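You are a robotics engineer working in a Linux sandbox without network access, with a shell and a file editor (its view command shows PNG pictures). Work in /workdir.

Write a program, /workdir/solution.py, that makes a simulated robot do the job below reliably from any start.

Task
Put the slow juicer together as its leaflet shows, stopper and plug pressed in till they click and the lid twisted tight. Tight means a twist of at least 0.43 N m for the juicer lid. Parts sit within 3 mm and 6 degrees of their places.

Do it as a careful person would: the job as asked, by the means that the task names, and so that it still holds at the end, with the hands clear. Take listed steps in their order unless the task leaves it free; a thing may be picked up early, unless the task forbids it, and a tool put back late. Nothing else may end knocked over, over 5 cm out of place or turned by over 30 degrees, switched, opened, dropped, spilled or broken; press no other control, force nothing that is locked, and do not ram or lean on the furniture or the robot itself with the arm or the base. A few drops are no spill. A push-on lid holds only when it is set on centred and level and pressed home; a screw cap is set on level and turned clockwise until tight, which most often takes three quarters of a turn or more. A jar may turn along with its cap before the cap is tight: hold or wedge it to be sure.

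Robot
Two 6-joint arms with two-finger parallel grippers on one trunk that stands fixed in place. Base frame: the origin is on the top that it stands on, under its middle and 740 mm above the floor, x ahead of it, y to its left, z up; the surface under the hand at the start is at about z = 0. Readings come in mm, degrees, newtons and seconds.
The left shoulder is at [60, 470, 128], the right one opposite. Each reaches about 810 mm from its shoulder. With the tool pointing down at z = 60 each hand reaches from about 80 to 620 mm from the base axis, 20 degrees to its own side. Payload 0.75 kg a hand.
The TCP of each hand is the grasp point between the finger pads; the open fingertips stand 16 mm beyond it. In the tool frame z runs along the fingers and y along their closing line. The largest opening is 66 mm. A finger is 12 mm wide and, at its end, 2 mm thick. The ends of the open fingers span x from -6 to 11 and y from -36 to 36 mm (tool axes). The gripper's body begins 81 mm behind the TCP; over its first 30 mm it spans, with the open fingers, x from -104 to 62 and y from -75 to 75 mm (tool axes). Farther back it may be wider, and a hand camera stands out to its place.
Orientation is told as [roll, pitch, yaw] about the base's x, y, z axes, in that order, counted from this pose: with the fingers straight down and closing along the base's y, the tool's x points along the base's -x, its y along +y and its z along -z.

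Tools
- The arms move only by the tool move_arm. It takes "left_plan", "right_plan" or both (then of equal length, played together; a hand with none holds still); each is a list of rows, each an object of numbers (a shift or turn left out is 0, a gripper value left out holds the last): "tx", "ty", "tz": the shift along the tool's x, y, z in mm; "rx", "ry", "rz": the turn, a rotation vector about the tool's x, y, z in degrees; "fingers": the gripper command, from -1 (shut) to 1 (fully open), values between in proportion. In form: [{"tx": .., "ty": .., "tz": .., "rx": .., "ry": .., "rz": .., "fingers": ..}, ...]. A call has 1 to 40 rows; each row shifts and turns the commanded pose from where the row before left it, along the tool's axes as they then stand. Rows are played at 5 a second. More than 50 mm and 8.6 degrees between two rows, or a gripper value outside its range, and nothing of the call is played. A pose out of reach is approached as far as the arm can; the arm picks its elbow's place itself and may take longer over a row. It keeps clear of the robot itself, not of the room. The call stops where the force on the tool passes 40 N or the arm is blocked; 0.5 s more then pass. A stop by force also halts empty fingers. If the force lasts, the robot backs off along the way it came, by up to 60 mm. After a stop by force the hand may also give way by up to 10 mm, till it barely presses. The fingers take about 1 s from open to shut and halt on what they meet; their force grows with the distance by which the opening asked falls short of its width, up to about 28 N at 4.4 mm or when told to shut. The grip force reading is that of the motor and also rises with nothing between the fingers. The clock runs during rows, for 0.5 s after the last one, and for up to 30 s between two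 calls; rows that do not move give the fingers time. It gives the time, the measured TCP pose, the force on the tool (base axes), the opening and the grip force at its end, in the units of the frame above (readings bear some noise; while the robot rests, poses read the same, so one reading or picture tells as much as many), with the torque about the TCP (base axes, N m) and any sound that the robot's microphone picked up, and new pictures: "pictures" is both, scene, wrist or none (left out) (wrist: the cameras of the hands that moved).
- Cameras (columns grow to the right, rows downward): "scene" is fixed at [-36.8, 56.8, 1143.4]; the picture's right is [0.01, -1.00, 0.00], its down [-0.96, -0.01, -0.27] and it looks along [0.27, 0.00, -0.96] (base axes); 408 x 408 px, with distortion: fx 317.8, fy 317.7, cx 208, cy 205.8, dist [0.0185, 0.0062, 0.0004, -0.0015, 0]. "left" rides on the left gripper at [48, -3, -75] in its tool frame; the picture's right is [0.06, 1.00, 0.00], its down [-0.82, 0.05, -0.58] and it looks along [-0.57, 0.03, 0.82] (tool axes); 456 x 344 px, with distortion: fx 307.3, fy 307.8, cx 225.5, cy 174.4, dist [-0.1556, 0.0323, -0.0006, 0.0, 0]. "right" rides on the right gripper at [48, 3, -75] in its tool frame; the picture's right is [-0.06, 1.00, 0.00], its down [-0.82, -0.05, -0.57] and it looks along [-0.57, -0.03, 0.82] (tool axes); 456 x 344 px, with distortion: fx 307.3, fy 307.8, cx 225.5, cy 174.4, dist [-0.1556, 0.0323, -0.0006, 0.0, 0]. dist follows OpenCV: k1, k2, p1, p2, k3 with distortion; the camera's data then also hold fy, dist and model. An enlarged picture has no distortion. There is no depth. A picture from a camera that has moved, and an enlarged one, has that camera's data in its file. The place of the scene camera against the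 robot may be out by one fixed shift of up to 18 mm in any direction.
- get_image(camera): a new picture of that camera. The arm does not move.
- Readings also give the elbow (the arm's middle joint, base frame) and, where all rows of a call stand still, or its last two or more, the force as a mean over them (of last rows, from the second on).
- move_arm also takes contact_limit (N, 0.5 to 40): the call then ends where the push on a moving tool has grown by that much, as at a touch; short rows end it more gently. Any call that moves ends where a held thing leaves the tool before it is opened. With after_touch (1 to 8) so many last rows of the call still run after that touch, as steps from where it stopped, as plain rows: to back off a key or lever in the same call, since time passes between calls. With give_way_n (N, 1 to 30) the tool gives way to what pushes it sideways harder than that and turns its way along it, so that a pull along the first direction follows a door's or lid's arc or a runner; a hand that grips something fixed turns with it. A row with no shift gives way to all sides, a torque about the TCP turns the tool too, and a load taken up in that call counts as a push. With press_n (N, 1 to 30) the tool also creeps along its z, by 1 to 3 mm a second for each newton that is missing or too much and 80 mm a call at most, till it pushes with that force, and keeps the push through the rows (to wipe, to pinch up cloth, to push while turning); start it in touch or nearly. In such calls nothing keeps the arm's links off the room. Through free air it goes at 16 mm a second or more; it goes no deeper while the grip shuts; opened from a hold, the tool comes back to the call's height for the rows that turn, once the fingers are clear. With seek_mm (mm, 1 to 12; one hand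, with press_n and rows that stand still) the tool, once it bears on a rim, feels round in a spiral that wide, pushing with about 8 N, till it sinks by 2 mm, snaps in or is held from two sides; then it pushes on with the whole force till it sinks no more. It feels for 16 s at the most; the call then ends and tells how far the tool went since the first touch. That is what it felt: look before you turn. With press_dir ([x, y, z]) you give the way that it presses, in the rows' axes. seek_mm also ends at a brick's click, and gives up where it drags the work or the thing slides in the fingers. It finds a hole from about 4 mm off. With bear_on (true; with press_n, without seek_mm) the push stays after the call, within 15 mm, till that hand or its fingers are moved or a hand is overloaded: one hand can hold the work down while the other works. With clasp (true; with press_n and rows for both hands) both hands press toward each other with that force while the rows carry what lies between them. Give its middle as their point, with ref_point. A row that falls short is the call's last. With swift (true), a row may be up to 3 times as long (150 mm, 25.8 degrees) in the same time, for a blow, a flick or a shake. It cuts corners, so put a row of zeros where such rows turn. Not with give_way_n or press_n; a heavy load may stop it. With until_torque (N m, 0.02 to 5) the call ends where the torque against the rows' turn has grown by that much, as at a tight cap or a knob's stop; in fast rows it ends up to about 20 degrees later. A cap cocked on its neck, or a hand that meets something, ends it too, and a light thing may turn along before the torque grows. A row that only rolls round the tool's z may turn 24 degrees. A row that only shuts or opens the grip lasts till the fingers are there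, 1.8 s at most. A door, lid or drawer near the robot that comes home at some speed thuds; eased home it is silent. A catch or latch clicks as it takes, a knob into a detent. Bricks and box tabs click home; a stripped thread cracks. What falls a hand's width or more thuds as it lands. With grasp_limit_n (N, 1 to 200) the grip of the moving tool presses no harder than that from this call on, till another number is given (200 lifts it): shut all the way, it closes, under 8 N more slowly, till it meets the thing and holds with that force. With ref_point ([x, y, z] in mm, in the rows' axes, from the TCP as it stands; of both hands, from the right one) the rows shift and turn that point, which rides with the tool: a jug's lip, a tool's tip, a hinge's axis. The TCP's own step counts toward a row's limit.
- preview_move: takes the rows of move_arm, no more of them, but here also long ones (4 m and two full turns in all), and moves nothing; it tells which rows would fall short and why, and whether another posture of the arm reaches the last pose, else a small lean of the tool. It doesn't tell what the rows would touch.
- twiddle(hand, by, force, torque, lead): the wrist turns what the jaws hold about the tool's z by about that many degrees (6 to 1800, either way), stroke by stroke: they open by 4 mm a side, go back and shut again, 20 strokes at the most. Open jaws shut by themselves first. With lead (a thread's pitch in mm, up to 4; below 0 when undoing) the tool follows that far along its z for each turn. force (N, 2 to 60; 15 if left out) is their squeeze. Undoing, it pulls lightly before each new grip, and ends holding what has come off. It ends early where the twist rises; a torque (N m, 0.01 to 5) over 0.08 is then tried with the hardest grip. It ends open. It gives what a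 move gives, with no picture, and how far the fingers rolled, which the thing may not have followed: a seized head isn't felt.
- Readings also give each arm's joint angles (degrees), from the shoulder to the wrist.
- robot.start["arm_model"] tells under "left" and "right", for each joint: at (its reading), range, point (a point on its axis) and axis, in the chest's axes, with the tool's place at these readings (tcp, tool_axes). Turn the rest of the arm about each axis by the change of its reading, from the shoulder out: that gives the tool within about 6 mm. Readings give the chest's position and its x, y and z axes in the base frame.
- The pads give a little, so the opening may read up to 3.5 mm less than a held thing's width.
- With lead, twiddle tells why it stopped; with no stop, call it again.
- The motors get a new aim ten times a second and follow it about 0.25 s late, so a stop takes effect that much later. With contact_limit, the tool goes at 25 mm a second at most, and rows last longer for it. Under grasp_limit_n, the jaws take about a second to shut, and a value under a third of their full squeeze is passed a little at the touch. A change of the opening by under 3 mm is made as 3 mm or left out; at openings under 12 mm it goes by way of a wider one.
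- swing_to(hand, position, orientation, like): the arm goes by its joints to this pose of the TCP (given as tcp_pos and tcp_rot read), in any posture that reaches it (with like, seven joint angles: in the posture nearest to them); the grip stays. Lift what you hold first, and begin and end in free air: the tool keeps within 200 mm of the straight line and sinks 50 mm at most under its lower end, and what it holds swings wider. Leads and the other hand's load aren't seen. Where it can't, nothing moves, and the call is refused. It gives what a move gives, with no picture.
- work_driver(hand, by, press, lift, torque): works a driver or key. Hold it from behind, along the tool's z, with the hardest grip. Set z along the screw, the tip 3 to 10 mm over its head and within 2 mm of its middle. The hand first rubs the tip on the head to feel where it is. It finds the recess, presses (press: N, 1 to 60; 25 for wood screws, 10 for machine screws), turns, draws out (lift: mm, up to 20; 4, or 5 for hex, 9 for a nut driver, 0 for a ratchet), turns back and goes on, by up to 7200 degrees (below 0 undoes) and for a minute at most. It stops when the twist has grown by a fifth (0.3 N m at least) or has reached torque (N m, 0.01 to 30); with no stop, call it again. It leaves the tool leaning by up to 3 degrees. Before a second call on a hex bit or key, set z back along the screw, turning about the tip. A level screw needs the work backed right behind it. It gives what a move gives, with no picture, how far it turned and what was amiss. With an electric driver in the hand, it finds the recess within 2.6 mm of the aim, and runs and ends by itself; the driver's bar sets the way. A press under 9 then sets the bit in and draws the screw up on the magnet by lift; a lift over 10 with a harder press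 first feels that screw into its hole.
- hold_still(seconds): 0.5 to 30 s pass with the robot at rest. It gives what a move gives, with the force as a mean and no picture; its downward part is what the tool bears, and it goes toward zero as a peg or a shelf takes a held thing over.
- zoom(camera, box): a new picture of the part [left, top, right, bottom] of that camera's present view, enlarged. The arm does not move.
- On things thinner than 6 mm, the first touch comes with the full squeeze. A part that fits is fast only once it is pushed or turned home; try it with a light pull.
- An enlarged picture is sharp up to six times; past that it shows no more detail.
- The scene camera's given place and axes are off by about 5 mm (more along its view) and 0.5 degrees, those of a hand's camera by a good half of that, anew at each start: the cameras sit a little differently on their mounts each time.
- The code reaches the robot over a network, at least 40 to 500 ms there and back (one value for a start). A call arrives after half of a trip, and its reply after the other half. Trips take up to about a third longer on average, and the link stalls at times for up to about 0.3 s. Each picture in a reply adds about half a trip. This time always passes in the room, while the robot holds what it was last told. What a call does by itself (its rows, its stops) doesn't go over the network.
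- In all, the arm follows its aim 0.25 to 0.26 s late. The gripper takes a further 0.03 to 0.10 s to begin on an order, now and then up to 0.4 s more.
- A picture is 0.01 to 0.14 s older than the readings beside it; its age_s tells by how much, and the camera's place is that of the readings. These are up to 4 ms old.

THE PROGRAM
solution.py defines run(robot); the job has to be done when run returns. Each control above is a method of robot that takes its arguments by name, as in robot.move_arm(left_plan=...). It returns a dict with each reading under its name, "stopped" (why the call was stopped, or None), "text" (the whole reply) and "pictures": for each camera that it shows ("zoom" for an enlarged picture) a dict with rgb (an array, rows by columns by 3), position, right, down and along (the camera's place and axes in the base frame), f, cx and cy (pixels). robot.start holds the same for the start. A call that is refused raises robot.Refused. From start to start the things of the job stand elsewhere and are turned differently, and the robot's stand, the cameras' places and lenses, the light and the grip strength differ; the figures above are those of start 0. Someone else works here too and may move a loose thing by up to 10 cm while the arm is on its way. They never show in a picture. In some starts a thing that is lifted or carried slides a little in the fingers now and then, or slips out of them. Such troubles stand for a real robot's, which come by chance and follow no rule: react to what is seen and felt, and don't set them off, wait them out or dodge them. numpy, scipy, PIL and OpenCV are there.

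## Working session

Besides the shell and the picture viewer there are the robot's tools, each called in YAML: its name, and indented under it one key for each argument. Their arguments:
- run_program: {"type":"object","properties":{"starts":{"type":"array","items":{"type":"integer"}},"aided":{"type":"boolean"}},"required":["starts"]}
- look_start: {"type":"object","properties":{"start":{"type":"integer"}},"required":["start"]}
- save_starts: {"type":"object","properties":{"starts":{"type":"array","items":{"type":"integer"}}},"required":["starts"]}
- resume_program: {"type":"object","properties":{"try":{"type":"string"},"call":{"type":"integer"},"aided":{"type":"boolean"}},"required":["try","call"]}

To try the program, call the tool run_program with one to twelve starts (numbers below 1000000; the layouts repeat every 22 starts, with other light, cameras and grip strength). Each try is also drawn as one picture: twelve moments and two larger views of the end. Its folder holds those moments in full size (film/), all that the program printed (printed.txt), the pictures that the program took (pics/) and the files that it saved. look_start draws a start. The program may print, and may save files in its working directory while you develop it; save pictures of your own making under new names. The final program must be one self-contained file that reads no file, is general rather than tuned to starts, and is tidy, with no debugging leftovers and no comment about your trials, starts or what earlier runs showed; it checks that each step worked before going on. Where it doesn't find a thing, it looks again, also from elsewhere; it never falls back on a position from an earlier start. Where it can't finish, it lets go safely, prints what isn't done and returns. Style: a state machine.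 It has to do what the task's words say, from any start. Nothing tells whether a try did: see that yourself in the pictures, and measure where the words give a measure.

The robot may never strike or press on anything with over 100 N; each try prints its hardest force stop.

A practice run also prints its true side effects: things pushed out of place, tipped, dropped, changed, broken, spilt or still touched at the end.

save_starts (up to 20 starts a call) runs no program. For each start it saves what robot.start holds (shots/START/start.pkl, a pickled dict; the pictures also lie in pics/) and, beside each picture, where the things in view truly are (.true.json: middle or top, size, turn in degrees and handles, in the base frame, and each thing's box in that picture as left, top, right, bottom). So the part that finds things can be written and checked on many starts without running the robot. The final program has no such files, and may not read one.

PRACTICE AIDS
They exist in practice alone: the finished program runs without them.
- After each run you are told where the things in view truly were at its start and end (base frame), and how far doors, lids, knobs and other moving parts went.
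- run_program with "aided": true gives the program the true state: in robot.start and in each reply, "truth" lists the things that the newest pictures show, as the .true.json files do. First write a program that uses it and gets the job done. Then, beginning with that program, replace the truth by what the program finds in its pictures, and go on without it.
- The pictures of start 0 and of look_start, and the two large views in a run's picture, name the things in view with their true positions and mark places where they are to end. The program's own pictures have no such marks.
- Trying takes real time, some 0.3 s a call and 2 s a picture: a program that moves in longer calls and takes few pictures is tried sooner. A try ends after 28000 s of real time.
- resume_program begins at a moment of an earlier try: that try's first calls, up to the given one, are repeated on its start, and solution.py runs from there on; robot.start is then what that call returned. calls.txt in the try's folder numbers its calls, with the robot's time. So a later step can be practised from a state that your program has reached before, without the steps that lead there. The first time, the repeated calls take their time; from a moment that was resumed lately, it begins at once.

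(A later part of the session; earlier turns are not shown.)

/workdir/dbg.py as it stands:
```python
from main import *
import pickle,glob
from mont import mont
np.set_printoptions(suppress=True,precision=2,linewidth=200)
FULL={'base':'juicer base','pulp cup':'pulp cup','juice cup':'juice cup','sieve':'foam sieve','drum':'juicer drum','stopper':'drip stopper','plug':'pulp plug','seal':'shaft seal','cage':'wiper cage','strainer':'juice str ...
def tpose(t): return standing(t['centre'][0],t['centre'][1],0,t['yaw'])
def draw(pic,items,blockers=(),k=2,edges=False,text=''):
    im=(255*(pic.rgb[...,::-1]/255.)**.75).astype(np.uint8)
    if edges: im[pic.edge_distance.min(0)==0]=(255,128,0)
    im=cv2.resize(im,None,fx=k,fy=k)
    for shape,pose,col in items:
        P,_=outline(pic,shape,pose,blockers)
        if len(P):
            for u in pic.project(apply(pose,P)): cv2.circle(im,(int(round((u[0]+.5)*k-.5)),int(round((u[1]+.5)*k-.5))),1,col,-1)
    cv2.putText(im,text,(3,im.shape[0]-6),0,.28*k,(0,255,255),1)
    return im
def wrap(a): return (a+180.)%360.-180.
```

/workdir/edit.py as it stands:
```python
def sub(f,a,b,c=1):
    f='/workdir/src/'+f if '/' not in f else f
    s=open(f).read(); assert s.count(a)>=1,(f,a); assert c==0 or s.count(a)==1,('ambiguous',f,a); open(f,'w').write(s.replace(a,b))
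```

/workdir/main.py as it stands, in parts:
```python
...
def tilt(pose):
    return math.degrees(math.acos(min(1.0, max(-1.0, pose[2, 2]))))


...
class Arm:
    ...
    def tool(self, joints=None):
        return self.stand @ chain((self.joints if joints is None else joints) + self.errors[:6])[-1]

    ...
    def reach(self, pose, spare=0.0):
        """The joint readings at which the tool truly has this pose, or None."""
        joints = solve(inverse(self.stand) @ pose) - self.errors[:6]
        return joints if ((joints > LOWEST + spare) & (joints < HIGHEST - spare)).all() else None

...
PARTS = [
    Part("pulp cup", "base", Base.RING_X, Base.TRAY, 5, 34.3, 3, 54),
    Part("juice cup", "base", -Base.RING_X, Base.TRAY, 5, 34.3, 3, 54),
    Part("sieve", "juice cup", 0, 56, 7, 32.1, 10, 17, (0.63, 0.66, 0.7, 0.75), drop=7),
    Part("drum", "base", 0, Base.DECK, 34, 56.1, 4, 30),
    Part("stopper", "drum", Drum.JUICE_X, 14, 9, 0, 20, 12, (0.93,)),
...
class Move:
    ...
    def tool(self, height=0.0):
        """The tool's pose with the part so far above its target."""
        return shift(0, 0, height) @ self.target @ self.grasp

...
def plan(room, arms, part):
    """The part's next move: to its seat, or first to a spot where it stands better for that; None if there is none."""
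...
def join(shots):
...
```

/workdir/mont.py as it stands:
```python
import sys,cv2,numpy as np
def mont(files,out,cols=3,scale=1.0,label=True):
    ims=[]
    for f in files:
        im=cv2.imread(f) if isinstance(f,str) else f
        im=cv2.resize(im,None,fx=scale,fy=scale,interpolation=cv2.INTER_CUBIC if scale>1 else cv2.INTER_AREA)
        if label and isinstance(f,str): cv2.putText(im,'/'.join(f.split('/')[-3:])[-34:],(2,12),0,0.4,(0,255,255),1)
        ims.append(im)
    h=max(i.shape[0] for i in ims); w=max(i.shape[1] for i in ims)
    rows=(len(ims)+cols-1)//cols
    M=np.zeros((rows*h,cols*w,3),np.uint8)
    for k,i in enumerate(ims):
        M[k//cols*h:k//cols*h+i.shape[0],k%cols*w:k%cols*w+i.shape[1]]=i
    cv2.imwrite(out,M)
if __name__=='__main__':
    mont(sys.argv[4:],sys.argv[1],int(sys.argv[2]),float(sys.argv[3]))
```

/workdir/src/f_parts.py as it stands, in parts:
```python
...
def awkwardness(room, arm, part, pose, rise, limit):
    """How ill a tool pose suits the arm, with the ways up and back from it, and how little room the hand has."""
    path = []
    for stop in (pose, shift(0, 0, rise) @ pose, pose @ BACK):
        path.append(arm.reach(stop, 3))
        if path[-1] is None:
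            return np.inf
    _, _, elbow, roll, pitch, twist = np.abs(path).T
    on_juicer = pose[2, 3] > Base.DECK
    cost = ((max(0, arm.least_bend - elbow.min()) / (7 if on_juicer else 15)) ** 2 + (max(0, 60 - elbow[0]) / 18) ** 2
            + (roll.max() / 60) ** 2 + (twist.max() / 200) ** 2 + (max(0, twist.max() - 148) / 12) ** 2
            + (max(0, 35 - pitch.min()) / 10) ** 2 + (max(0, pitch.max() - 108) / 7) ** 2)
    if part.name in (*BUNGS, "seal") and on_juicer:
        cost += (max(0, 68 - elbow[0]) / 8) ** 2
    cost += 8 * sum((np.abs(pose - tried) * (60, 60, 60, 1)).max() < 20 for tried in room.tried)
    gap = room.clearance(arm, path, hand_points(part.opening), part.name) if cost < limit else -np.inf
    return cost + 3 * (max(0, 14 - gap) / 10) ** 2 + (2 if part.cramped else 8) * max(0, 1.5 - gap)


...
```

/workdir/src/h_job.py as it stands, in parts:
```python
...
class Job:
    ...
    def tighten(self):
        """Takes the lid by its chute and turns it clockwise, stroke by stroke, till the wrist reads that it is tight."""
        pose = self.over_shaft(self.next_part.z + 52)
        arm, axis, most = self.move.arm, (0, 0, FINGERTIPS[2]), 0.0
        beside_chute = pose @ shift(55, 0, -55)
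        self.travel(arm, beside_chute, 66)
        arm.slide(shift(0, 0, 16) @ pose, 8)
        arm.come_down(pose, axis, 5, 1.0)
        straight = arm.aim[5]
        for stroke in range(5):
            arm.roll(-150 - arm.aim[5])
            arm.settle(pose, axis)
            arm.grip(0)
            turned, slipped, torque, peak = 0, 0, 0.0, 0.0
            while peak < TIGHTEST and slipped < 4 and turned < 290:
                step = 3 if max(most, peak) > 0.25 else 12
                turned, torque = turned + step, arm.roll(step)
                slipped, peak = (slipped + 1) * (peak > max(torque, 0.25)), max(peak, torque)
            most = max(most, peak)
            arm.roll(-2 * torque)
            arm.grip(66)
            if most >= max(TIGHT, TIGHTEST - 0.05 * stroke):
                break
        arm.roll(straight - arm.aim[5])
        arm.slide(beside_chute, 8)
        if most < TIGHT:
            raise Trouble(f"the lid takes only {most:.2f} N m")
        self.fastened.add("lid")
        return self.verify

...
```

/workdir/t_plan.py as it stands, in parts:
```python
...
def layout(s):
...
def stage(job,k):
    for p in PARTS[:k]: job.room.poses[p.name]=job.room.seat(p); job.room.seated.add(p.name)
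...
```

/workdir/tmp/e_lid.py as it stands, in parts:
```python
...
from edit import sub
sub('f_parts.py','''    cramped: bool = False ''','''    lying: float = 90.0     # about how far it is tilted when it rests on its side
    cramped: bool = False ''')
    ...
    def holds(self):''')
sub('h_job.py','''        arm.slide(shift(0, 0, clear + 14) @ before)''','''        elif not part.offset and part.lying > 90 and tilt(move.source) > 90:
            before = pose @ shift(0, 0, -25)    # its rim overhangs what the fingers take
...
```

View /workdir/tmp/hid_054.png

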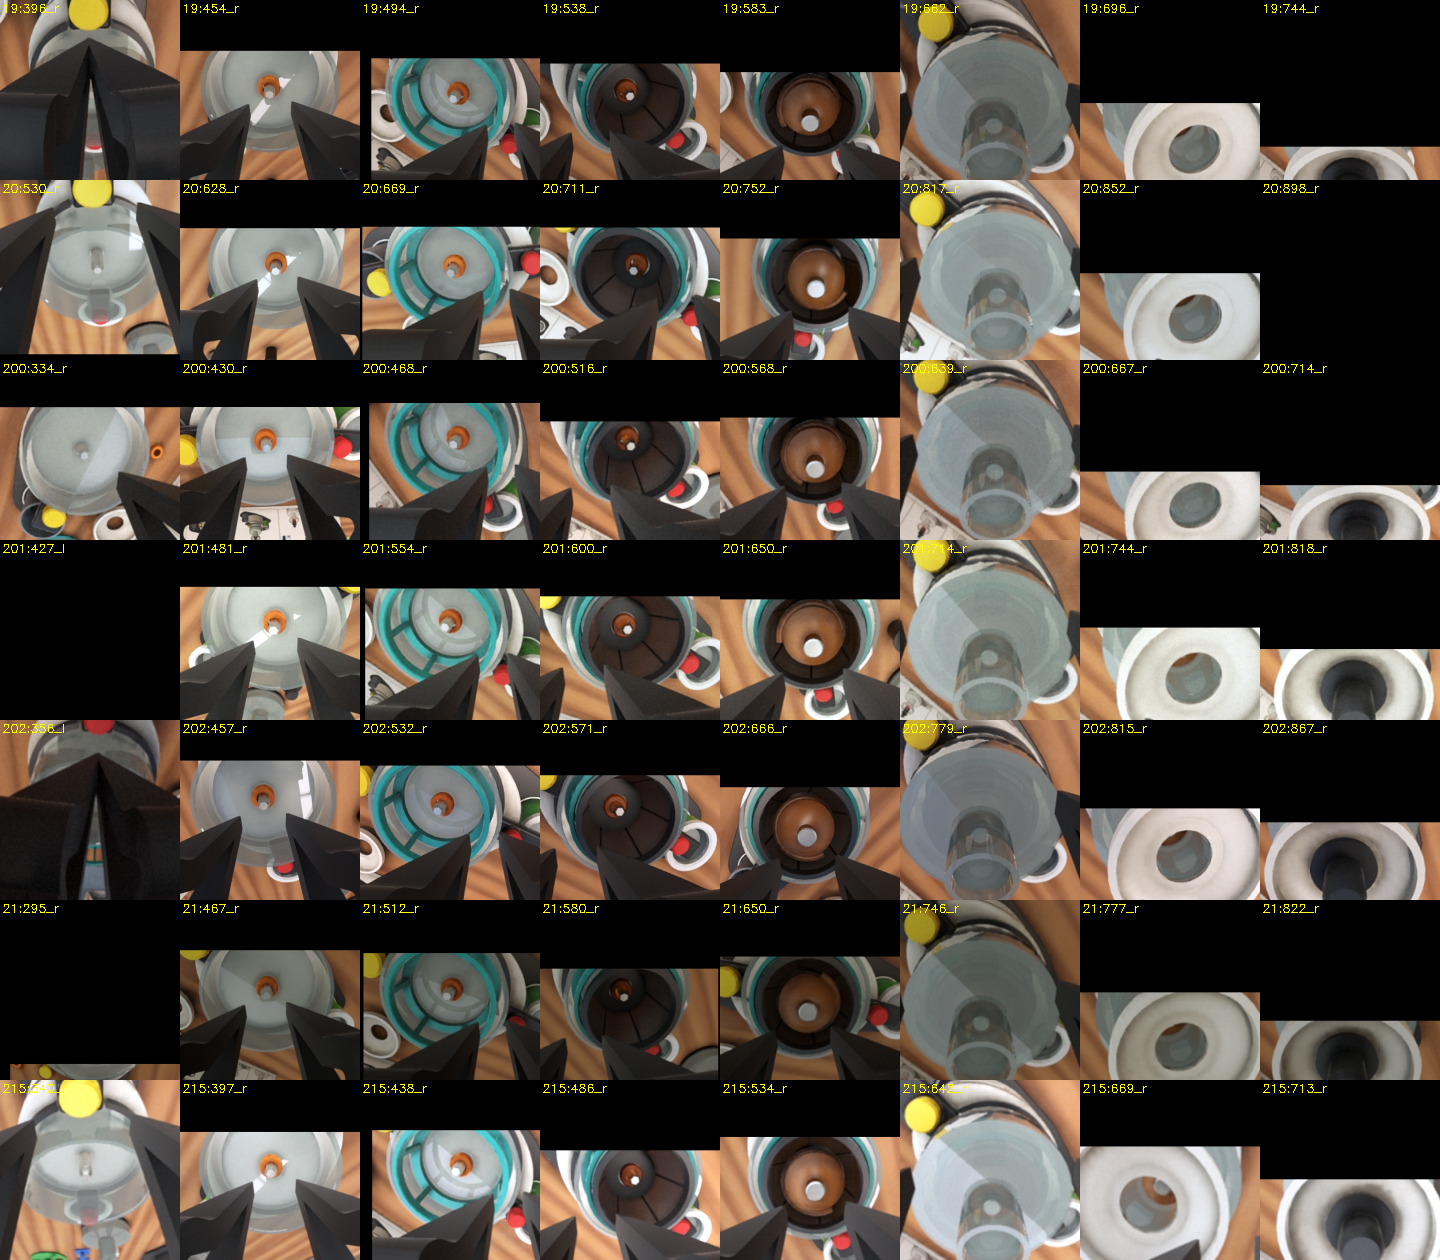

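View /workdir/tmp/hid_055.png

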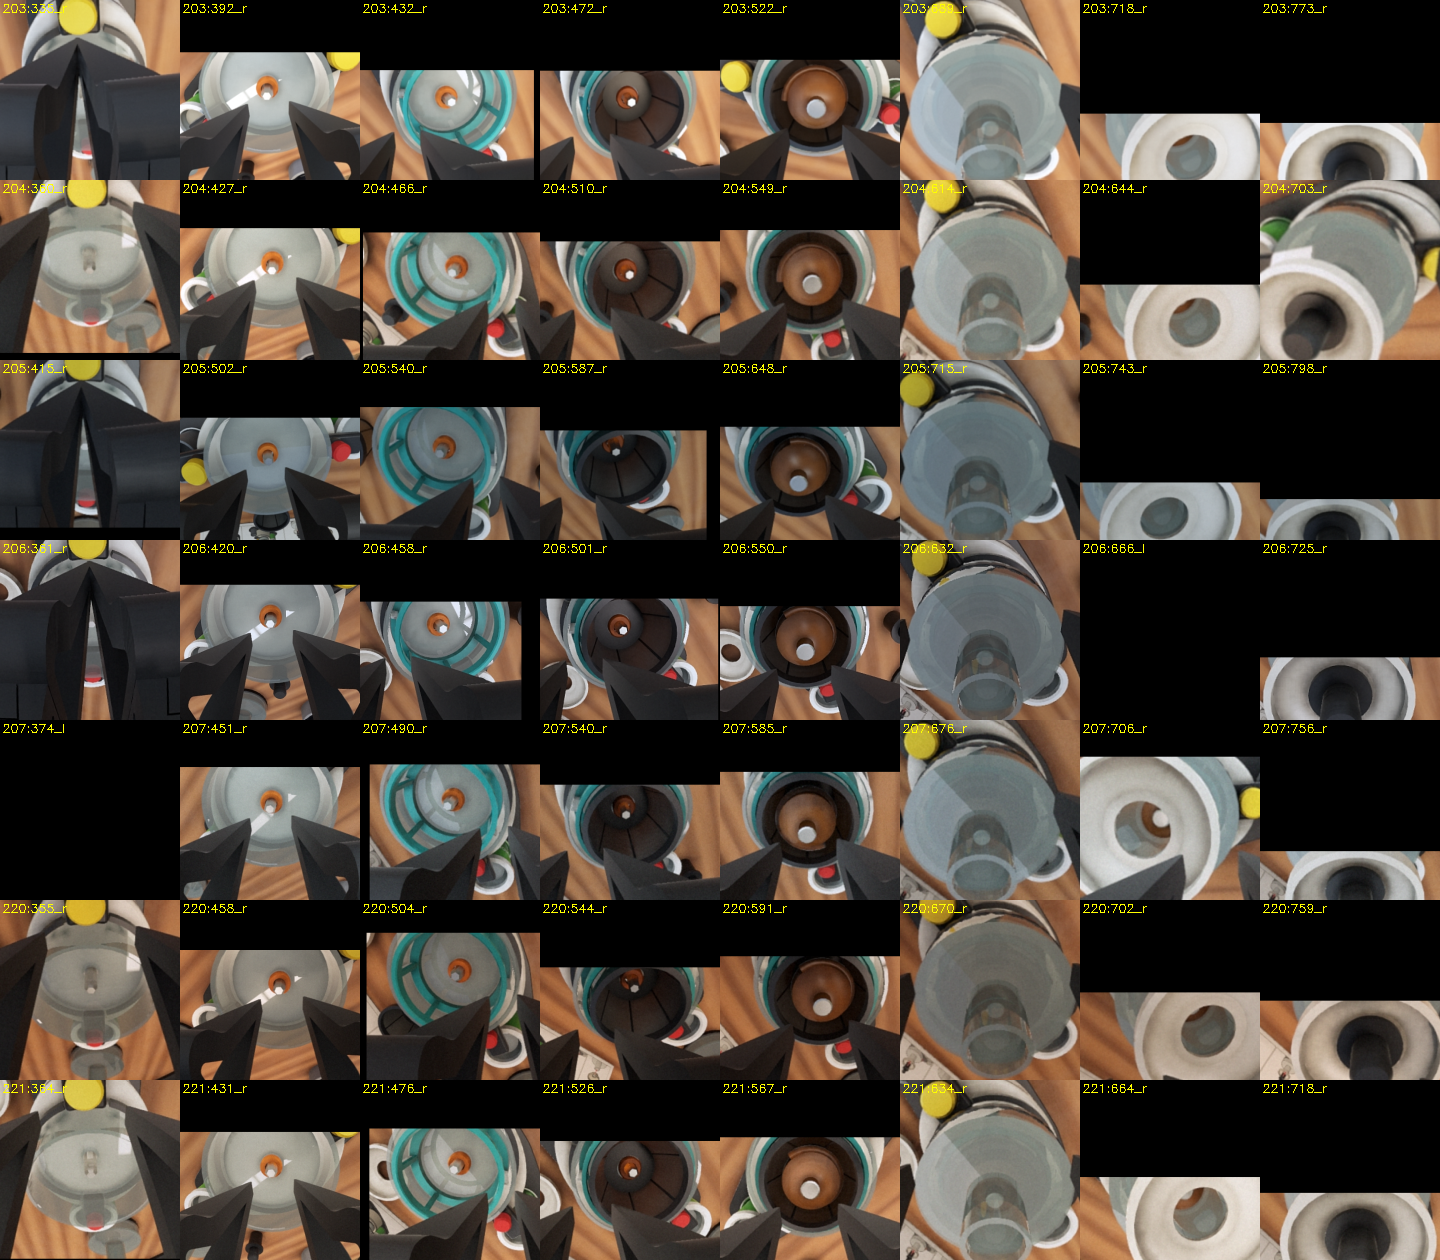

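```bash
cd /workdir && cat > tmp/tr.py <<'EOF'
import sys,glob; sys.path.insert(0,'/workdir')
from mont import mont
def w(d,a,b): return [f for f in sorted(glob.glob('runs/%s/pics/*.png'%d)) if a<=int(f.split('/')[-1][:3])<=b and ('left' in f or 'right' in f)]
def scenes(d): return [int(f.split('/')[-1][:3]) for f in sorted(glob.glob('runs/%s/pics/*scene.png'%d))]
if __name__=='__main__':
    for d in ('054_start201','054_start202','055_start203','055_start221','054_start20'): print(d,scenes(d))
    mont(w('055_start203',522,640),'tmp/m203.png',6,.5)
    mont(w('054_start20',230,450),'tmp/m20.png',7,.42)
EOF
python tmp/tr.py; sed -n 1,140p src/d_arm.py
```

```text
054_start201 [0, 7, 77, 499, 750]
054_start202 [0, 7, 77, 192, 326, 475]
055_start203 [0, 7, 16, 86, 545, 598]
055_start221 [0, 7, 79, 218]
054_start20 [0, 7, 76, 270, 377]
# ---------------------------------------------------------------- arms

class Trouble(Exception):
    """A step did not work; the remedy is the state to go on with, where the step knows one."""

    def __init__(self, complaint, remedy=None):
        super().__init__(complaint)
        self.remedy = remedy


JOINT_AXES = (2, 1, 1, 2, 1, 2)
LINKS = (shift(), shift(), shift(60, 0, 300), shift(0, 0, 300), shift(), shift())
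HAND = 199.7
LOWEST = np.array([-170, -98, 21, -100, 14, -168.0])
HIGHEST = np.array([170, 65, 168, 100, 122, 168.0])
STIFFNESS = np.radians([43, 265, 227, 10.4, 37, 10.4]) * 1000    # N mm per degree
FINGERTIPS = np.array([2.5, 0.0, 16.0])
ROW_KEYS = ("tx", "ty", "tz", "rx", "ry", "rz")


def chain(joints):
    """The frames of the six joints and of the tool, from the shoulder."""
    frames = [np.eye(4)]
    for link, axis, angle in zip(LINKS, JOINT_AXES, joints):
        frames.append(frames[-1] @ link @ spin(axis, angle))
    return frames[1:] + [frames[-1] @ shift(0, 0, HAND)]


def solve(pose):
    """The elbow-up joint angles for a tool pose from the shoulder; a pose too far away stretches the arm."""
    x, y, z = pose[:3, 3] - HAND * pose[:3, 2]
    reach, upper = math.hypot(x, y), math.hypot(60, 300)
    span = max(math.hypot(reach, z), 10.0)
    fold = math.acos(min(1.0, (upper ** 2 + span ** 2 - 300 ** 2) / (2 * upper * span)))
    rise = math.atan2(reach, z) - fold
    forearm = math.degrees(math.atan2(reach - upper * math.sin(rise), z - upper * math.cos(rise)))
    waist, shoulder = bearing((x, y)), math.degrees(rise - math.atan2(60, 300))
    wrist = (spin(2, waist) @ spin(1, forearm)).T @ pose
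    return np.array([waist, shoulder, forearm - shoulder, bearing(wrist[:2, 2]), tilt(wrist),
                     bearing((-wrist[2, 0], wrist[2, 1]))])


class Arm:
    """One arm: its calibrated kinematics, and moves that allow for the sag and friction of its joints."""

    def __init__(self, robot, side):
        self.robot, self.side = robot, side
        self.outward = 1 if side == "left" else -1
        self.shoulder = shift(60, 470 * self.outward, 128)
        self.sounds = ""
        self.least_bend = 42    # of the elbow, that plans try to keep; more once the arm has fallen short
        self.calibrate(np.zeros(18))
        self.note(robot.start)
        self.mount = inverse(self.reading) @ camera_pose(robot.start["pictures"][side])
        self.lose_track()

    def calibrate(self, errors):
        """Takes the errors of the six joints, of the arm's stand and of the camera's mount."""
        self.errors = np.array(errors)
        self.stand = self.shoulder @ screw(errors[6:12])
        self.mount_error = screw(errors[12:])

    def note(self, reply):
        turn = Rotation.from_euler("xyz", reply[f"{self.side}_tcp_rot"], degrees=True).as_rotvec(degrees=True)
        self.reading = screw(np.r_[reply[f"{self.side}_tcp_pos"], turn]) @ TOOL_DOWN
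        self.joints = solve(inverse(self.shoulder) @ self.reading)
        self.opening = reply[f"{self.side}_opening"]
        self.sounds += str(reply.get("heard") or "")
        self.reply = reply

    @property
    def empty(self):
        return self.opening < 0.8

    def frames(self, joints):
        return [self.stand @ frame for frame in chain(joints + self.errors[:6])]

    def tool(self, joints=None):
        return self.stand @ chain((self.joints if joints is None else joints) + self.errors[:6])[-1]

    def camera(self, joints=None):
        return self.tool(joints) @ self.mount @ self.mount_error

    def reach(self, pose, spare=0.0):
        """The joint readings at which the tool truly has this pose, or None."""
        joints = solve(inverse(self.stand) @ pose) - self.errors[:6]
        return joints if ((joints > LOWEST + spare) & (joints < HIGHEST - spare)).all() else None

    def look(self):
        shot = self.robot.get_image(camera=self.side)["pictures"][self.side]
        return Picture(shot, self.camera(), [(Fingers(self.opening), self.tool())])

    @staticmethod
    def trailing(joints):
        """How far each joint rests from its command through weight, and through friction against its motion."""
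        reach = norm(chain(joints)[3][:2, 3])
        return (np.array([0, 0.65 - 0.0036 * reach, -0.1, 0, 0, 0]),
                np.array([0.13, 0.45 + 0.0014 * reach, 0.45, 0.1, 0.2, 0.1]))

    def order(self, joints):
        """The pose to command so that the joints come to rest at these readings."""
        sag, friction = self.trailing(joints)
        return self.shoulder @ chain(joints + sag + friction * self.slack + self.trim)[-1]

    def pushing(self, point):
        """The force with which the shoulder, beyond its friction, pushes down at a point that rides with the tool."""
        lead = self.aim + self.trim - self.joints + self.trailing(self.aim)[1] * (self.slack - 1)
        return lead[1] * STIFFNESS[1] / norm((apply(self.tool(), point) - self.stand[:3, 3])[:2])

    def lose_track(self):
        self.aim, self.slack, self.trim = self.joints, np.zeros(6), np.zeros(6)
        self.command, self.exact = self.reading, False

    def synchronise(self):
        """Makes the commanded pose known again, if a call has changed it by itself."""
        if self.exact:
            return
        self.lose_track()
        pose = self.order(self.aim)
        turn = Rotation.from_matrix((pose @ TOOL_DOWN)[:3, :3]).as_euler("xyz", degrees=True)
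        with contextlib.suppress(self.robot.Refused):
            self.note(self.robot.swing_to(hand=self.side, position=pose[:3, 3].tolist(), orientation=turn.tolist(),
                                          like=list(self.reply[f"{self.side}_joint angles"])))
            self.command, self.exact = pose, True

    def play(self, rows, **options):
        for first in range(0, len(rows), 40):
            self.note(self.robot.move_arm(**{f"{self.side}_plan": rows[first:first + 40]}, **options))
            astray = first + 40 >= len(rows) and self.exact and norm((self.reading - self.command)[:3, 3]) > 45
            if self.reply["stopped"] or "short by" in self.reply["text"] or astray:
                if "stretched" in self.reply["text"]:
                    self.least_bend = min(self.least_bend + 3, 54)
                self.lose_track()
                raise Trouble(f"the {self.side} arm {self.reply['stopped'] or 'falls short'}")

    def rows(self, path, stride=48.0):
        """One row or more for each of these joint readings."""
        rows = []
        for joints in path:
            self.slack = np.clip(self.slack + (joints - self.aim) / (0.06, 0.5, 0.2, 0.2, 0.2, 0.2), -1, 1)
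```

View /workdir/tmp/m203.png

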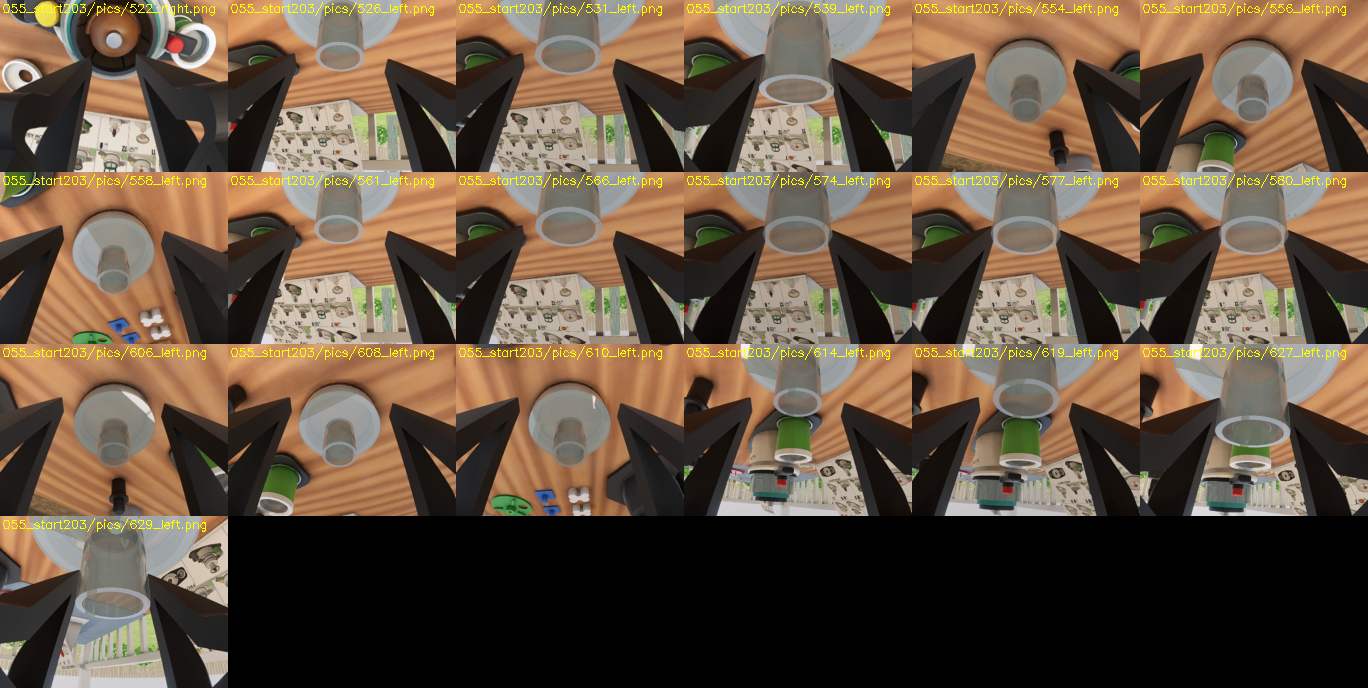

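View /workdir/tmp/m20.png

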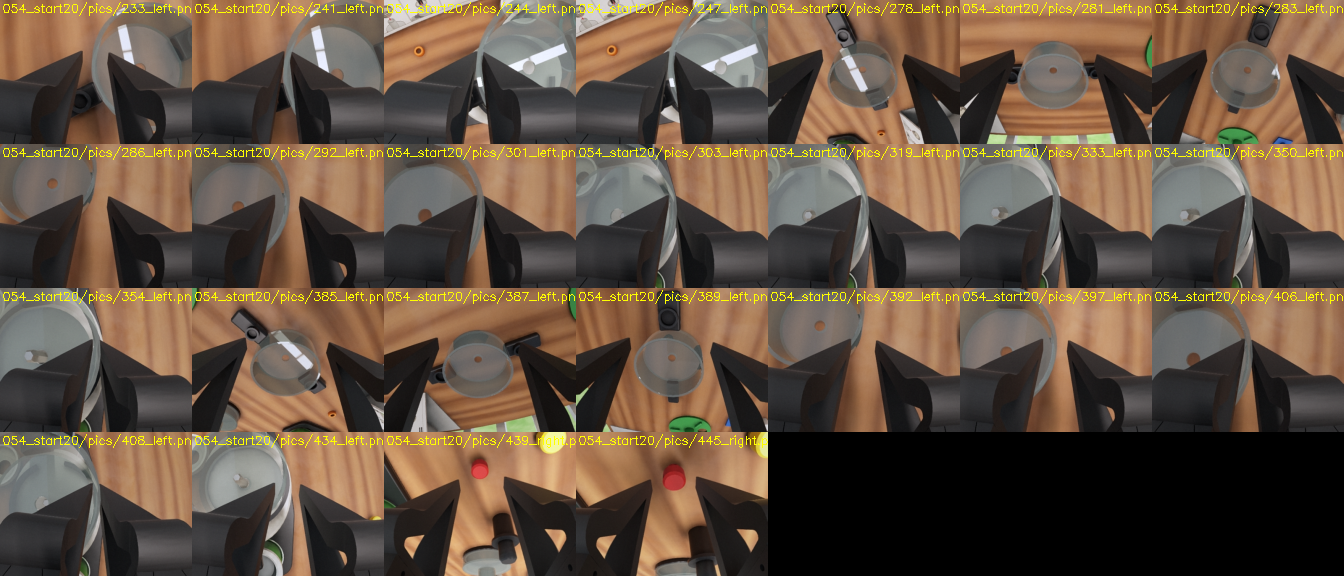

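save_starts:
  starts: [19,20,21]

```text
shots/19: start.pkl, pics/000_scene.true.json, pics/000_right.true.json, pics/000_left.true.json
shots/20: start.pkl, pics/000_scene.true.json, pics/000_right.true.json, pics/000_left.true.json
shots/21: start.pkl, pics/000_scene.true.json, pics/000_right.true.json, pics/000_left.true.json
```

```bash
cd /workdir && cat t_plan.py | head -30; sed -n 140,252p src/d_arm.py
```

```text
# offline: parts displaced as by the mover; how does the planner cope
import os; os.environ['OMP_NUM_THREADS']=os.environ['OPENBLAS_NUM_THREADS']='1'
from dbg import *
import json,sys,time
SHORT={v:k for k,v in FULL.items()}
def layout(s):
    st=pickle.load(open(f'/workdir/shots/{s}/start.pkl','rb'))
    class R: start=st
    job=Job(R); room=job.room; room.leaflet=standing(2000,-70)
    for t in json.load(open(f'/workdir/shots/{s}/pics/000_scene.true.json'))['things']:
        if t['name'] in SHORT: n=SHORT[t['name']]; room.poses[n]=standing(*t['centre'][:2],0,t['yaw'] if n in('base','drum') else 0)
        if t['name']=='juicer leaflet': room.leaflet=standing(*t['centre'][:2])
    if room.leaflet[0,3]>1500: room.leaflet=standing(634 if room.poses['base'][0,3]<330 else 684,-70 if room.poses['base'][0,3]<330 else -120)
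    return job
def stage(job,k):
    for p in PARTS[:k]: job.room.poses[p.name]=job.room.seat(p); job.room.seated.add(p.name)
def displaced(job,part,rng,tight):
    room=job.room; P=room.poses[part.name]
    for _ in range(300):
        a=rng.uniform(0,6.3); Q=shift(*rng.uniform(45,100)*np.array([np.cos(a),np.sin(a)]))@P
        pts=apply(Q,part.shape.points); g=room.gaps(pts*(1,1,0)+(0,0,8),part.name,table=False).min()
        if g>4 and (g<tight or _>150): return Q,g
    return P,99
if __name__=='__main__':
  rng=np.random.default_rng(int(sys.argv[1])); t00=time.time(); n=0
  while time.time()-t00<float(sys.argv[2]):
    s,k=rng.integers(19),rng.integers(13); job=layout(s); part=PARTS[k]
    if job.missing: continue
    stage(job,k); Q,g=displaced(job,part,rng,rng.choice([12,999])); job.room.poses[part.name]=Q; t0=time.time(); m=plan(job.room,job.arms,part); n+=1
    if not m or m.cost>11: print('C' if m else 'CC',end=' '); m=plan(job.room,job.arms,replace(part,cramped=True)) or m
            self.slack = np.clip(self.slack + (joints - self.aim) / (0.06, 0.5, 0.2, 0.2, 0.2, 0.2), -1, 1)
            self.aim, first, last = joints, self.command, self.order(joints)
            step = unscrew(inverse(first) @ last)
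            count = 1 + int(max(norm(step[:3]) / stride, norm(step[3:]) / 8.3))
            for k in range(count):
                pose = between(first, last, (k + 1) / count)
                rows.append(dict(zip(ROW_KEYS, unscrew(inverse(self.command) @ pose).tolist())))
                self.command = pose
        return rows

    def follow(self, path, opening=None):
        rows = self.rows(path) + [{}]
        if opening is not None:
            rows[0]["fingers"] = opening / 33 - 1
        self.play(rows)

    def slide(self, pose, step=12.0, opening=None):
        """Moves straight to a pose, in rows of so many mm."""
        if self.reach(pose, -4) is None:
            raise Trouble(f"the {self.side} arm does not reach there")
        first = self.tool(self.aim)
        way = unscrew(inverse(first) @ pose)
        count = 1 + int(max(norm(way[:3]), 4 * norm(way[3:])) / step)
        self.follow([solve(inverse(self.stand) @ between(first, pose, (k + 1) / count)) - self.errors[:6]
                     for k in range(count)], opening)

    def correct(self, pose):
        """Slides to a pose from where the tool really is, so that the joints' trailing so far is made up for."""
        self.trim += self.aim - self.joints
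        self.aim = self.joints
        self.slide(pose, 4)

    def miss(self, pose, point):
        """The way from a point that rides with the tool to its place at this pose."""
        return apply(pose, point) - apply(self.tool(), point)

    def nudge(self, point, miss):
        """Adds a small level correction by the waist and wrist, whose friction is least."""
        share = np.array([1, 0, 0, 0.5, 1, 0])
        rates = np.array([self.miss(self.tool(self.joints + step), point) for step in np.diag(share)])[:, :2]
        step = 0.8 * share * (rates @ np.linalg.solve(rates.T @ rates + 0.3 * np.eye(2), miss[:2]))
        self.slack = np.clip(self.slack + step / (0.08, 1, 1, 0.3, 0.3, 1), -1, 1)
        self.trim += step

    def settle(self, pose, point, tolerance=0.5):
        """Brings a point that rides with the tool straight over or under its place at this pose."""
        for _ in range(7):
            if norm(self.miss(pose, point)[:2]) < tolerance:
                break
            self.nudge(point, self.miss(pose, point))
            self.follow([self.aim])

    def sink(self, pose, point, stride=3.5, near=0.0, widest=np.inf):
        """Lowers the tool to a pose in short steps and returns the height left.

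        It ends early where the tool bears on something, merely stalls if it is that near, or the fingers are spread.
        """
        steered, stalled = np.zeros(2), 0.0
        for _ in range(40):
            miss = self.miss(pose, point)
            if miss[2] > -0.7 or self.opening > widest:
                break
            wanted = steered + miss[:2]
            wanted *= 5 / max(5.0, norm(wanted))
            self.nudge(point, wanted - steered)
            steered, step = wanted, min(stride, max(1.5, 0.3 - miss[2]))
            self.slide(shift(0, 0, (apply(self.tool(self.aim), point) - apply(pose, point))[2] - step) @ pose, 2.5)
            stalled = stalled + step if self.miss(pose, point)[2] - miss[2] < 0.4 * step else 0.0
            if self.pushing(point) > 6 and stalled or stalled > (4 if -miss[2] < near else 10):
                break
        return -self.miss(pose, point)[2]

    def line_up(self, pose, point, clear, tolerance):
        """Comes from at least 11 mm higher to a clear height straight above a pose."""
        self.correct(shift(0, 0, clear + 7) @ pose)
        self.sink(shift(0, 0, clear) @ pose, point)
        self.settle(pose, point, tolerance)

    def come_down(self, pose, point, clear, tolerance, near=0.0):
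        self.line_up(pose, point, clear, tolerance)
        return self.sink(pose, point, near=near)

    def rise(self, height):
        self.aim, self.trim = self.joints, np.zeros(6)
        self.slide(shift(0, 0, height) @ self.tool(), 5)

    def bear_down(self, pose, point, force):
        """Holds the tool over a pose at its present height, and pushes straight down at a point that rides with it."""
        pose = shift(0, 0, -self.miss(pose, point)[2]) @ pose
        aim = self.reach(pose, -4)
        if aim is None:
            raise Trouble(f"the {self.side} arm does not reach there")
        self.trim = np.array([frame[:3, axis] @ np.cross(apply(pose, point) - frame[:3, 3], -force * UP)
                              for frame, axis in zip(self.frames(aim), JOINT_AXES)]) / STIFFNESS
        self.aim, self.slack = aim, np.clip(self.trim / 0.2, -1, 1)
        self.play(self.rows([aim], 5) + [{}, {}])

    def press(self, force):
        """Lets the arm's own control push straight down with this force for a while."""
        down = self.tool()[:3, :3].T @ -UP
        self.note(self.robot.move_arm(**{f"{self.side}_plan": [{}] * 12}, press_n=force, press_dir=down.tolist()))
        self.lose_track()

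    def roll(self, angle):
        """Turns the last joint; returns the torque against a clockwise turn, seen from above."""
        count = 1 + int(abs(angle) / 8)
        self.follow([self.aim + (0, 0, 0, 0, 0, angle * (k + 1) / count) for k in range(count)])
        return self.reply[f"{self.side}_wrist_torque"][2]

    def grip(self, opening, force=200):
        """Sets the fingers to an opening, or shuts them with a limited force."""
        self.play([{"fingers": opening / 33 - 1}] + [{}] * 4, grasp_limit_n=force)
```

```bash
cd /workdir && timeout 200 python tmp/t_17.py 19 20 21 | cut -c1-300; cat > tmp/t_20.py <<'EOF'
import sys; sys.path.insert(0,'/workdir')
from t_plan import *
for s in (20,17,21):
  for bend in (42,45,48,54):
    job=layout(s); stage(job,3); part=PARTS[3]
    for a in job.arms: a.least_bend=bend
    for _ in range(3):
        m=plan(job.room,job.arms,part)
        if not m: print('none'); break
        js=[m.arm.reach(p) for p in(m.source@m.grasp,m.tool(),m.tool(m.entry+22))]
        print(s,bend,m.arm.side,'lean %.0f cost %.1f'%(180-tilt(m.grasp),m.cost),m.to_seat,m.target[:2,3].round(),[j.round() for j in js[1:]])
        if m.to_seat: break
        job.room.poses[part.name]=m.target
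EOF
timeout 250 python tmp/t_20.py; sed -n 225,262p runs/054_start20/calls.txt | tr '\n' ';'
```

```text
19 [320. -70.] [634. -70.] plug l30 c6 RELAY elbow 58/39/36 | pusher r30 c4  elbow 40/84/61
20 [ 383. -140.] [ 684. -120.] drum l40 c7  elbow 43/51/38 | seal r20 c11  elbow 34/97/93 | lid r50 c8  elbow 44/112/107
21 [ 345. -112.] [ 684. -120.] drum l30 c3  elbow 89/54/40 | plug l40 c7 RELAY elbow 49/67/66 | lid l40 c5  elbow 99/49/39
20 42 left lean 40 cost 6.9 True [ 383. -140.] [array([-65.,  41.,  51.,  26.,  56., 136.]), array([-65.,  42.,  38.,  24.,  67., 142.])]
20 45 left lean 40 cost 7.8 True [ 383. -140.] [array([-65.,  41.,  51.,  26.,  56., 136.]), array([-65.,  42.,  38.,  24.,  67., 142.])]
20 48 left lean 50 cost 8.6 True [ 383. -140.] [array([-71.,  42.,  54.,  47.,  60., -71.]), array([-71.,  42.,  43.,  43.,  68., -63.])]
20 54 left lean 10 cost 1.5 False [ 150. -140.] [array([-84.,  47.,  52.,  10.,  80., -86.]), array([-84.,  46.,  49.,  10.,  84., -85.])]
20 54 right lean 0 cost 0.0 True [ 383. -140.] [array([ 39.,  25.,  69.,   0.,  86., -21.]), array([ 39.,  25.,  58.,   0.,  96., -21.])]
17 42 left lean 40 cost 5.1 True [ 356. -147.] [array([-63.,  40.,  53., -21.,  52.,  34.]), array([-63.,  40.,  41., -19.,  63.,  30.])]
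17 45 right lean 40 cost 5.4 True [ 356. -147.] [array([ 45.,  -8., 123., -21.,  27.,  31.]), array([ 45., -11., 115., -16.,  38.,  24.])]
17 48 right lean 40 cost 5.4 True [ 356. -147.] [array([ 45.,  -8., 123., -21.,  27.,  31.]), array([ 45., -11., 115., -16.,  38.,  24.])]
17 54 right lean 40 cost 5.7 True [ 356. -147.] [array([ 45.,  -8., 123., -21.,  27.,  31.]), array([ 45., -11., 115., -16.,  38.,  24.])]
21 42 left lean 30 cost 2.6 True [ 345. -112.] [array([-65.,  37.,  54.,  17.,  64., -36.]), array([-65.,  39.,  40.,  16.,  75., -32.])]
21 45 left lean 30 cost 3.0 True [ 345. -112.] [array([-65.,  37.,  54.,  17.,  64., -36.]), array([-65.,  39.,  40.,  16.,  75., -32.])]
21 48 left lean 30 cost 3.7 True [ 345. -112.] [array([-65.,  37.,  54.,  17.,  64., -36.]), array([-65.,  39.,  40.,  16.,  75., -32.])]
21 54 left lean 40 cost 4.6 True [ 345. -112.] [array([-58.,  34.,  64.,  -5.,  43.,   7.]), array([-58.,  33.,  54.,  -4.,  53.,   6.])]
225 515.2 s move_arm;226 516.5 s move_arm;227 517.9 s move_arm;228 519.2 s move_arm;229 520.5 s move_arm;230 521.9 s move_arm;231 523.8 s move_arm;232 526.1 s move_arm;233 527.9 s move_arm;234 529.6 s move_arm;235 537.6 s move_arm;236 537.8 s get_image;237 538.1 s zoom;238 538.5 s zoom;239 538.8 s zoom;240 539.1 s zoom;241 539.5 s zoom;242 539.8 s zoom;243 559.4 s move_arm;244 559.6 s get_image;245 566.1 s move_arm;246 566.4 s get_image;247 572.4 s move_arm;248 572.6 s get_image;249 596.6 s move_arm;250 596.8 s get_image;251 599.0 s move_arm;252 600.4 s move_arm;253 601.7 s move_arm;254 602.8 s move_arm;255 603.9 s move_arm;256 604.1 s get_image;257 605.9 s move_arm;258 607.4 s move_arm;259 608.7 s move_arm;260 610.2 s move_arm;261 611.3 s move_arm;262 612.4 s move_arm;
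```

```bash
cd /workdir && cat > tmp/e_drum.py <<'EOF'
import sys; sys.path.insert(0,'/workdir')
from edit import sub
sub('f_parts.py','''    cost = ((max(0, arm.least_bend - elbow.min())''','''    least_bend = arm.least_bend + 12 * (on_juicer and part.name == "drum")      # it may swing in the fingers
    cost = ((max(0, least_bend - elbow.min())''')
sub('h_job.py','''        self.fastened.add("lid")
''','''        print(f"The lid is twisted tight with {most:.2f} N m.")
        self.fastened.add("lid")
''')
EOF
cat > tmp/t_20.py <<'EOF'
import sys; sys.path.insert(0,'/workdir')
from t_plan import *
for s in range(22):
    job=layout(s); out=''
    if job.missing: print(s,'missing',job.missing); continue
    stage(job,3); part=PARTS[3]
    for _ in range(3):
        m=plan(job.room,job.arms,part)
        if not m: out+='none'; break
        js=[m.arm.reach(p) for p in(m.source@m.grasp,m.tool(),m.tool(m.entry+22))]
        out+=' %s%.0f c%.1f %s e%s'%(m.arm.side[0],180-tilt(m.grasp),m.cost,'' if m.to_seat else 'RELAY%s'%m.target[:2,3].round(),'/'.join('%.0f'%j[2] for j in js))
        if m.to_seat: break
        job.room.poses[part.name]=m.target
    print(s,out)
EOF
timeout 100 python tmp/t_20.py > tmp/d_old.txt; python tmp/e_drum.py && ./build.sh && timeout 100 python tmp/t_20.py > tmp/d_new.txt; paste -d'|' tmp/d_old.txt tmp/d_new.txt; python lint.py | tail -2
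```

```text
0  l20 c1.1  e98/60/48|0  l20 c1.8  e98/60/48
1  l20 c1.1  e98/60/48|1  l20 c1.8  e98/60/48
2  l30 c2.4  e90/64/53|2  l30 c2.5  e90/64/53
3  l20 c1.1  e98/60/48|3  l20 c1.8  e98/60/48
4  l10 c0.5  e95/55/40|4  l20 c1.1  e97/65/54
5  l0 c0.3  e80/56/42|5  l10 c1.0  e84/61/48
6  l20 c1.1  e110/59/46|6  l20 c2.3  e110/59/46
7  l20 c1.0  e80/61/49|7  l20 c1.1  e86/64/52
8  l20 c1.1  e98/60/48|8  l20 c1.8  e98/60/48
9  l20 c1.4  e87/53/39|9  l30 c2.4  e92/67/57
10  l20 c1.1  e99/60/48|10  l20 c1.8  e99/60/48
11  l20 c1.1  e93/60/48|11  l20 c1.4  e98/62/50
12  l20 c1.1  e100/60/48|12  l20 c1.8  e100/60/48
13  l30 c4.7  e76/50/35|13  l40 c4.8  e74/62/52
14  l30 c3.3  e99/51/37|14  l40 c4.9  e99/66/56
15  l20 c1.1  e98/60/48|15  l20 c1.8  e98/60/48
16  l10 c0.4  e91/56/41|16  l20 c1.1  e93/65/54
17  l40 c5.1  e87/53/41|17  r40 c5.4  e48/123/115
18  l30 c2.4  e83/61/50|18  l30 c2.5  e89/63/52
19  l20 c1.2  e81/60/48|19  l20 c2.0  e81/60/48
20  l40 c6.9  e43/51/38|20  l50 c8.9  e43/63/55
21  l30 c2.6  e89/54/40|21  l40 c4.6  e84/64/54
unused attrs {'remedy'}
long []
```

```bash
cd /workdir && cmp solution.py good/sol_054.py && echo "solution.py = tested version"; diff main.py good/sol_054.py
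```

```text
solution.py = tested version
1074,1075c1074
<     least_bend = arm.least_bend + 12 * (on_juicer and part.name == "drum")      # it may swing in the fingers
<     cost = ((max(0, least_bend - elbow.min()) / (7 if on_juicer else 15)) ** 2 + (max(0, 60 - elbow[0]) / 18) ** 2
---
>     cost = ((max(0, arm.least_bend - elbow.min()) / (7 if on_juicer else 15)) ** 2 + (max(0, 60 - elbow[0]) / 18) ** 2
1979d1977
<         print(f"The lid is twisted tight with {most:.2f} N m.")
```

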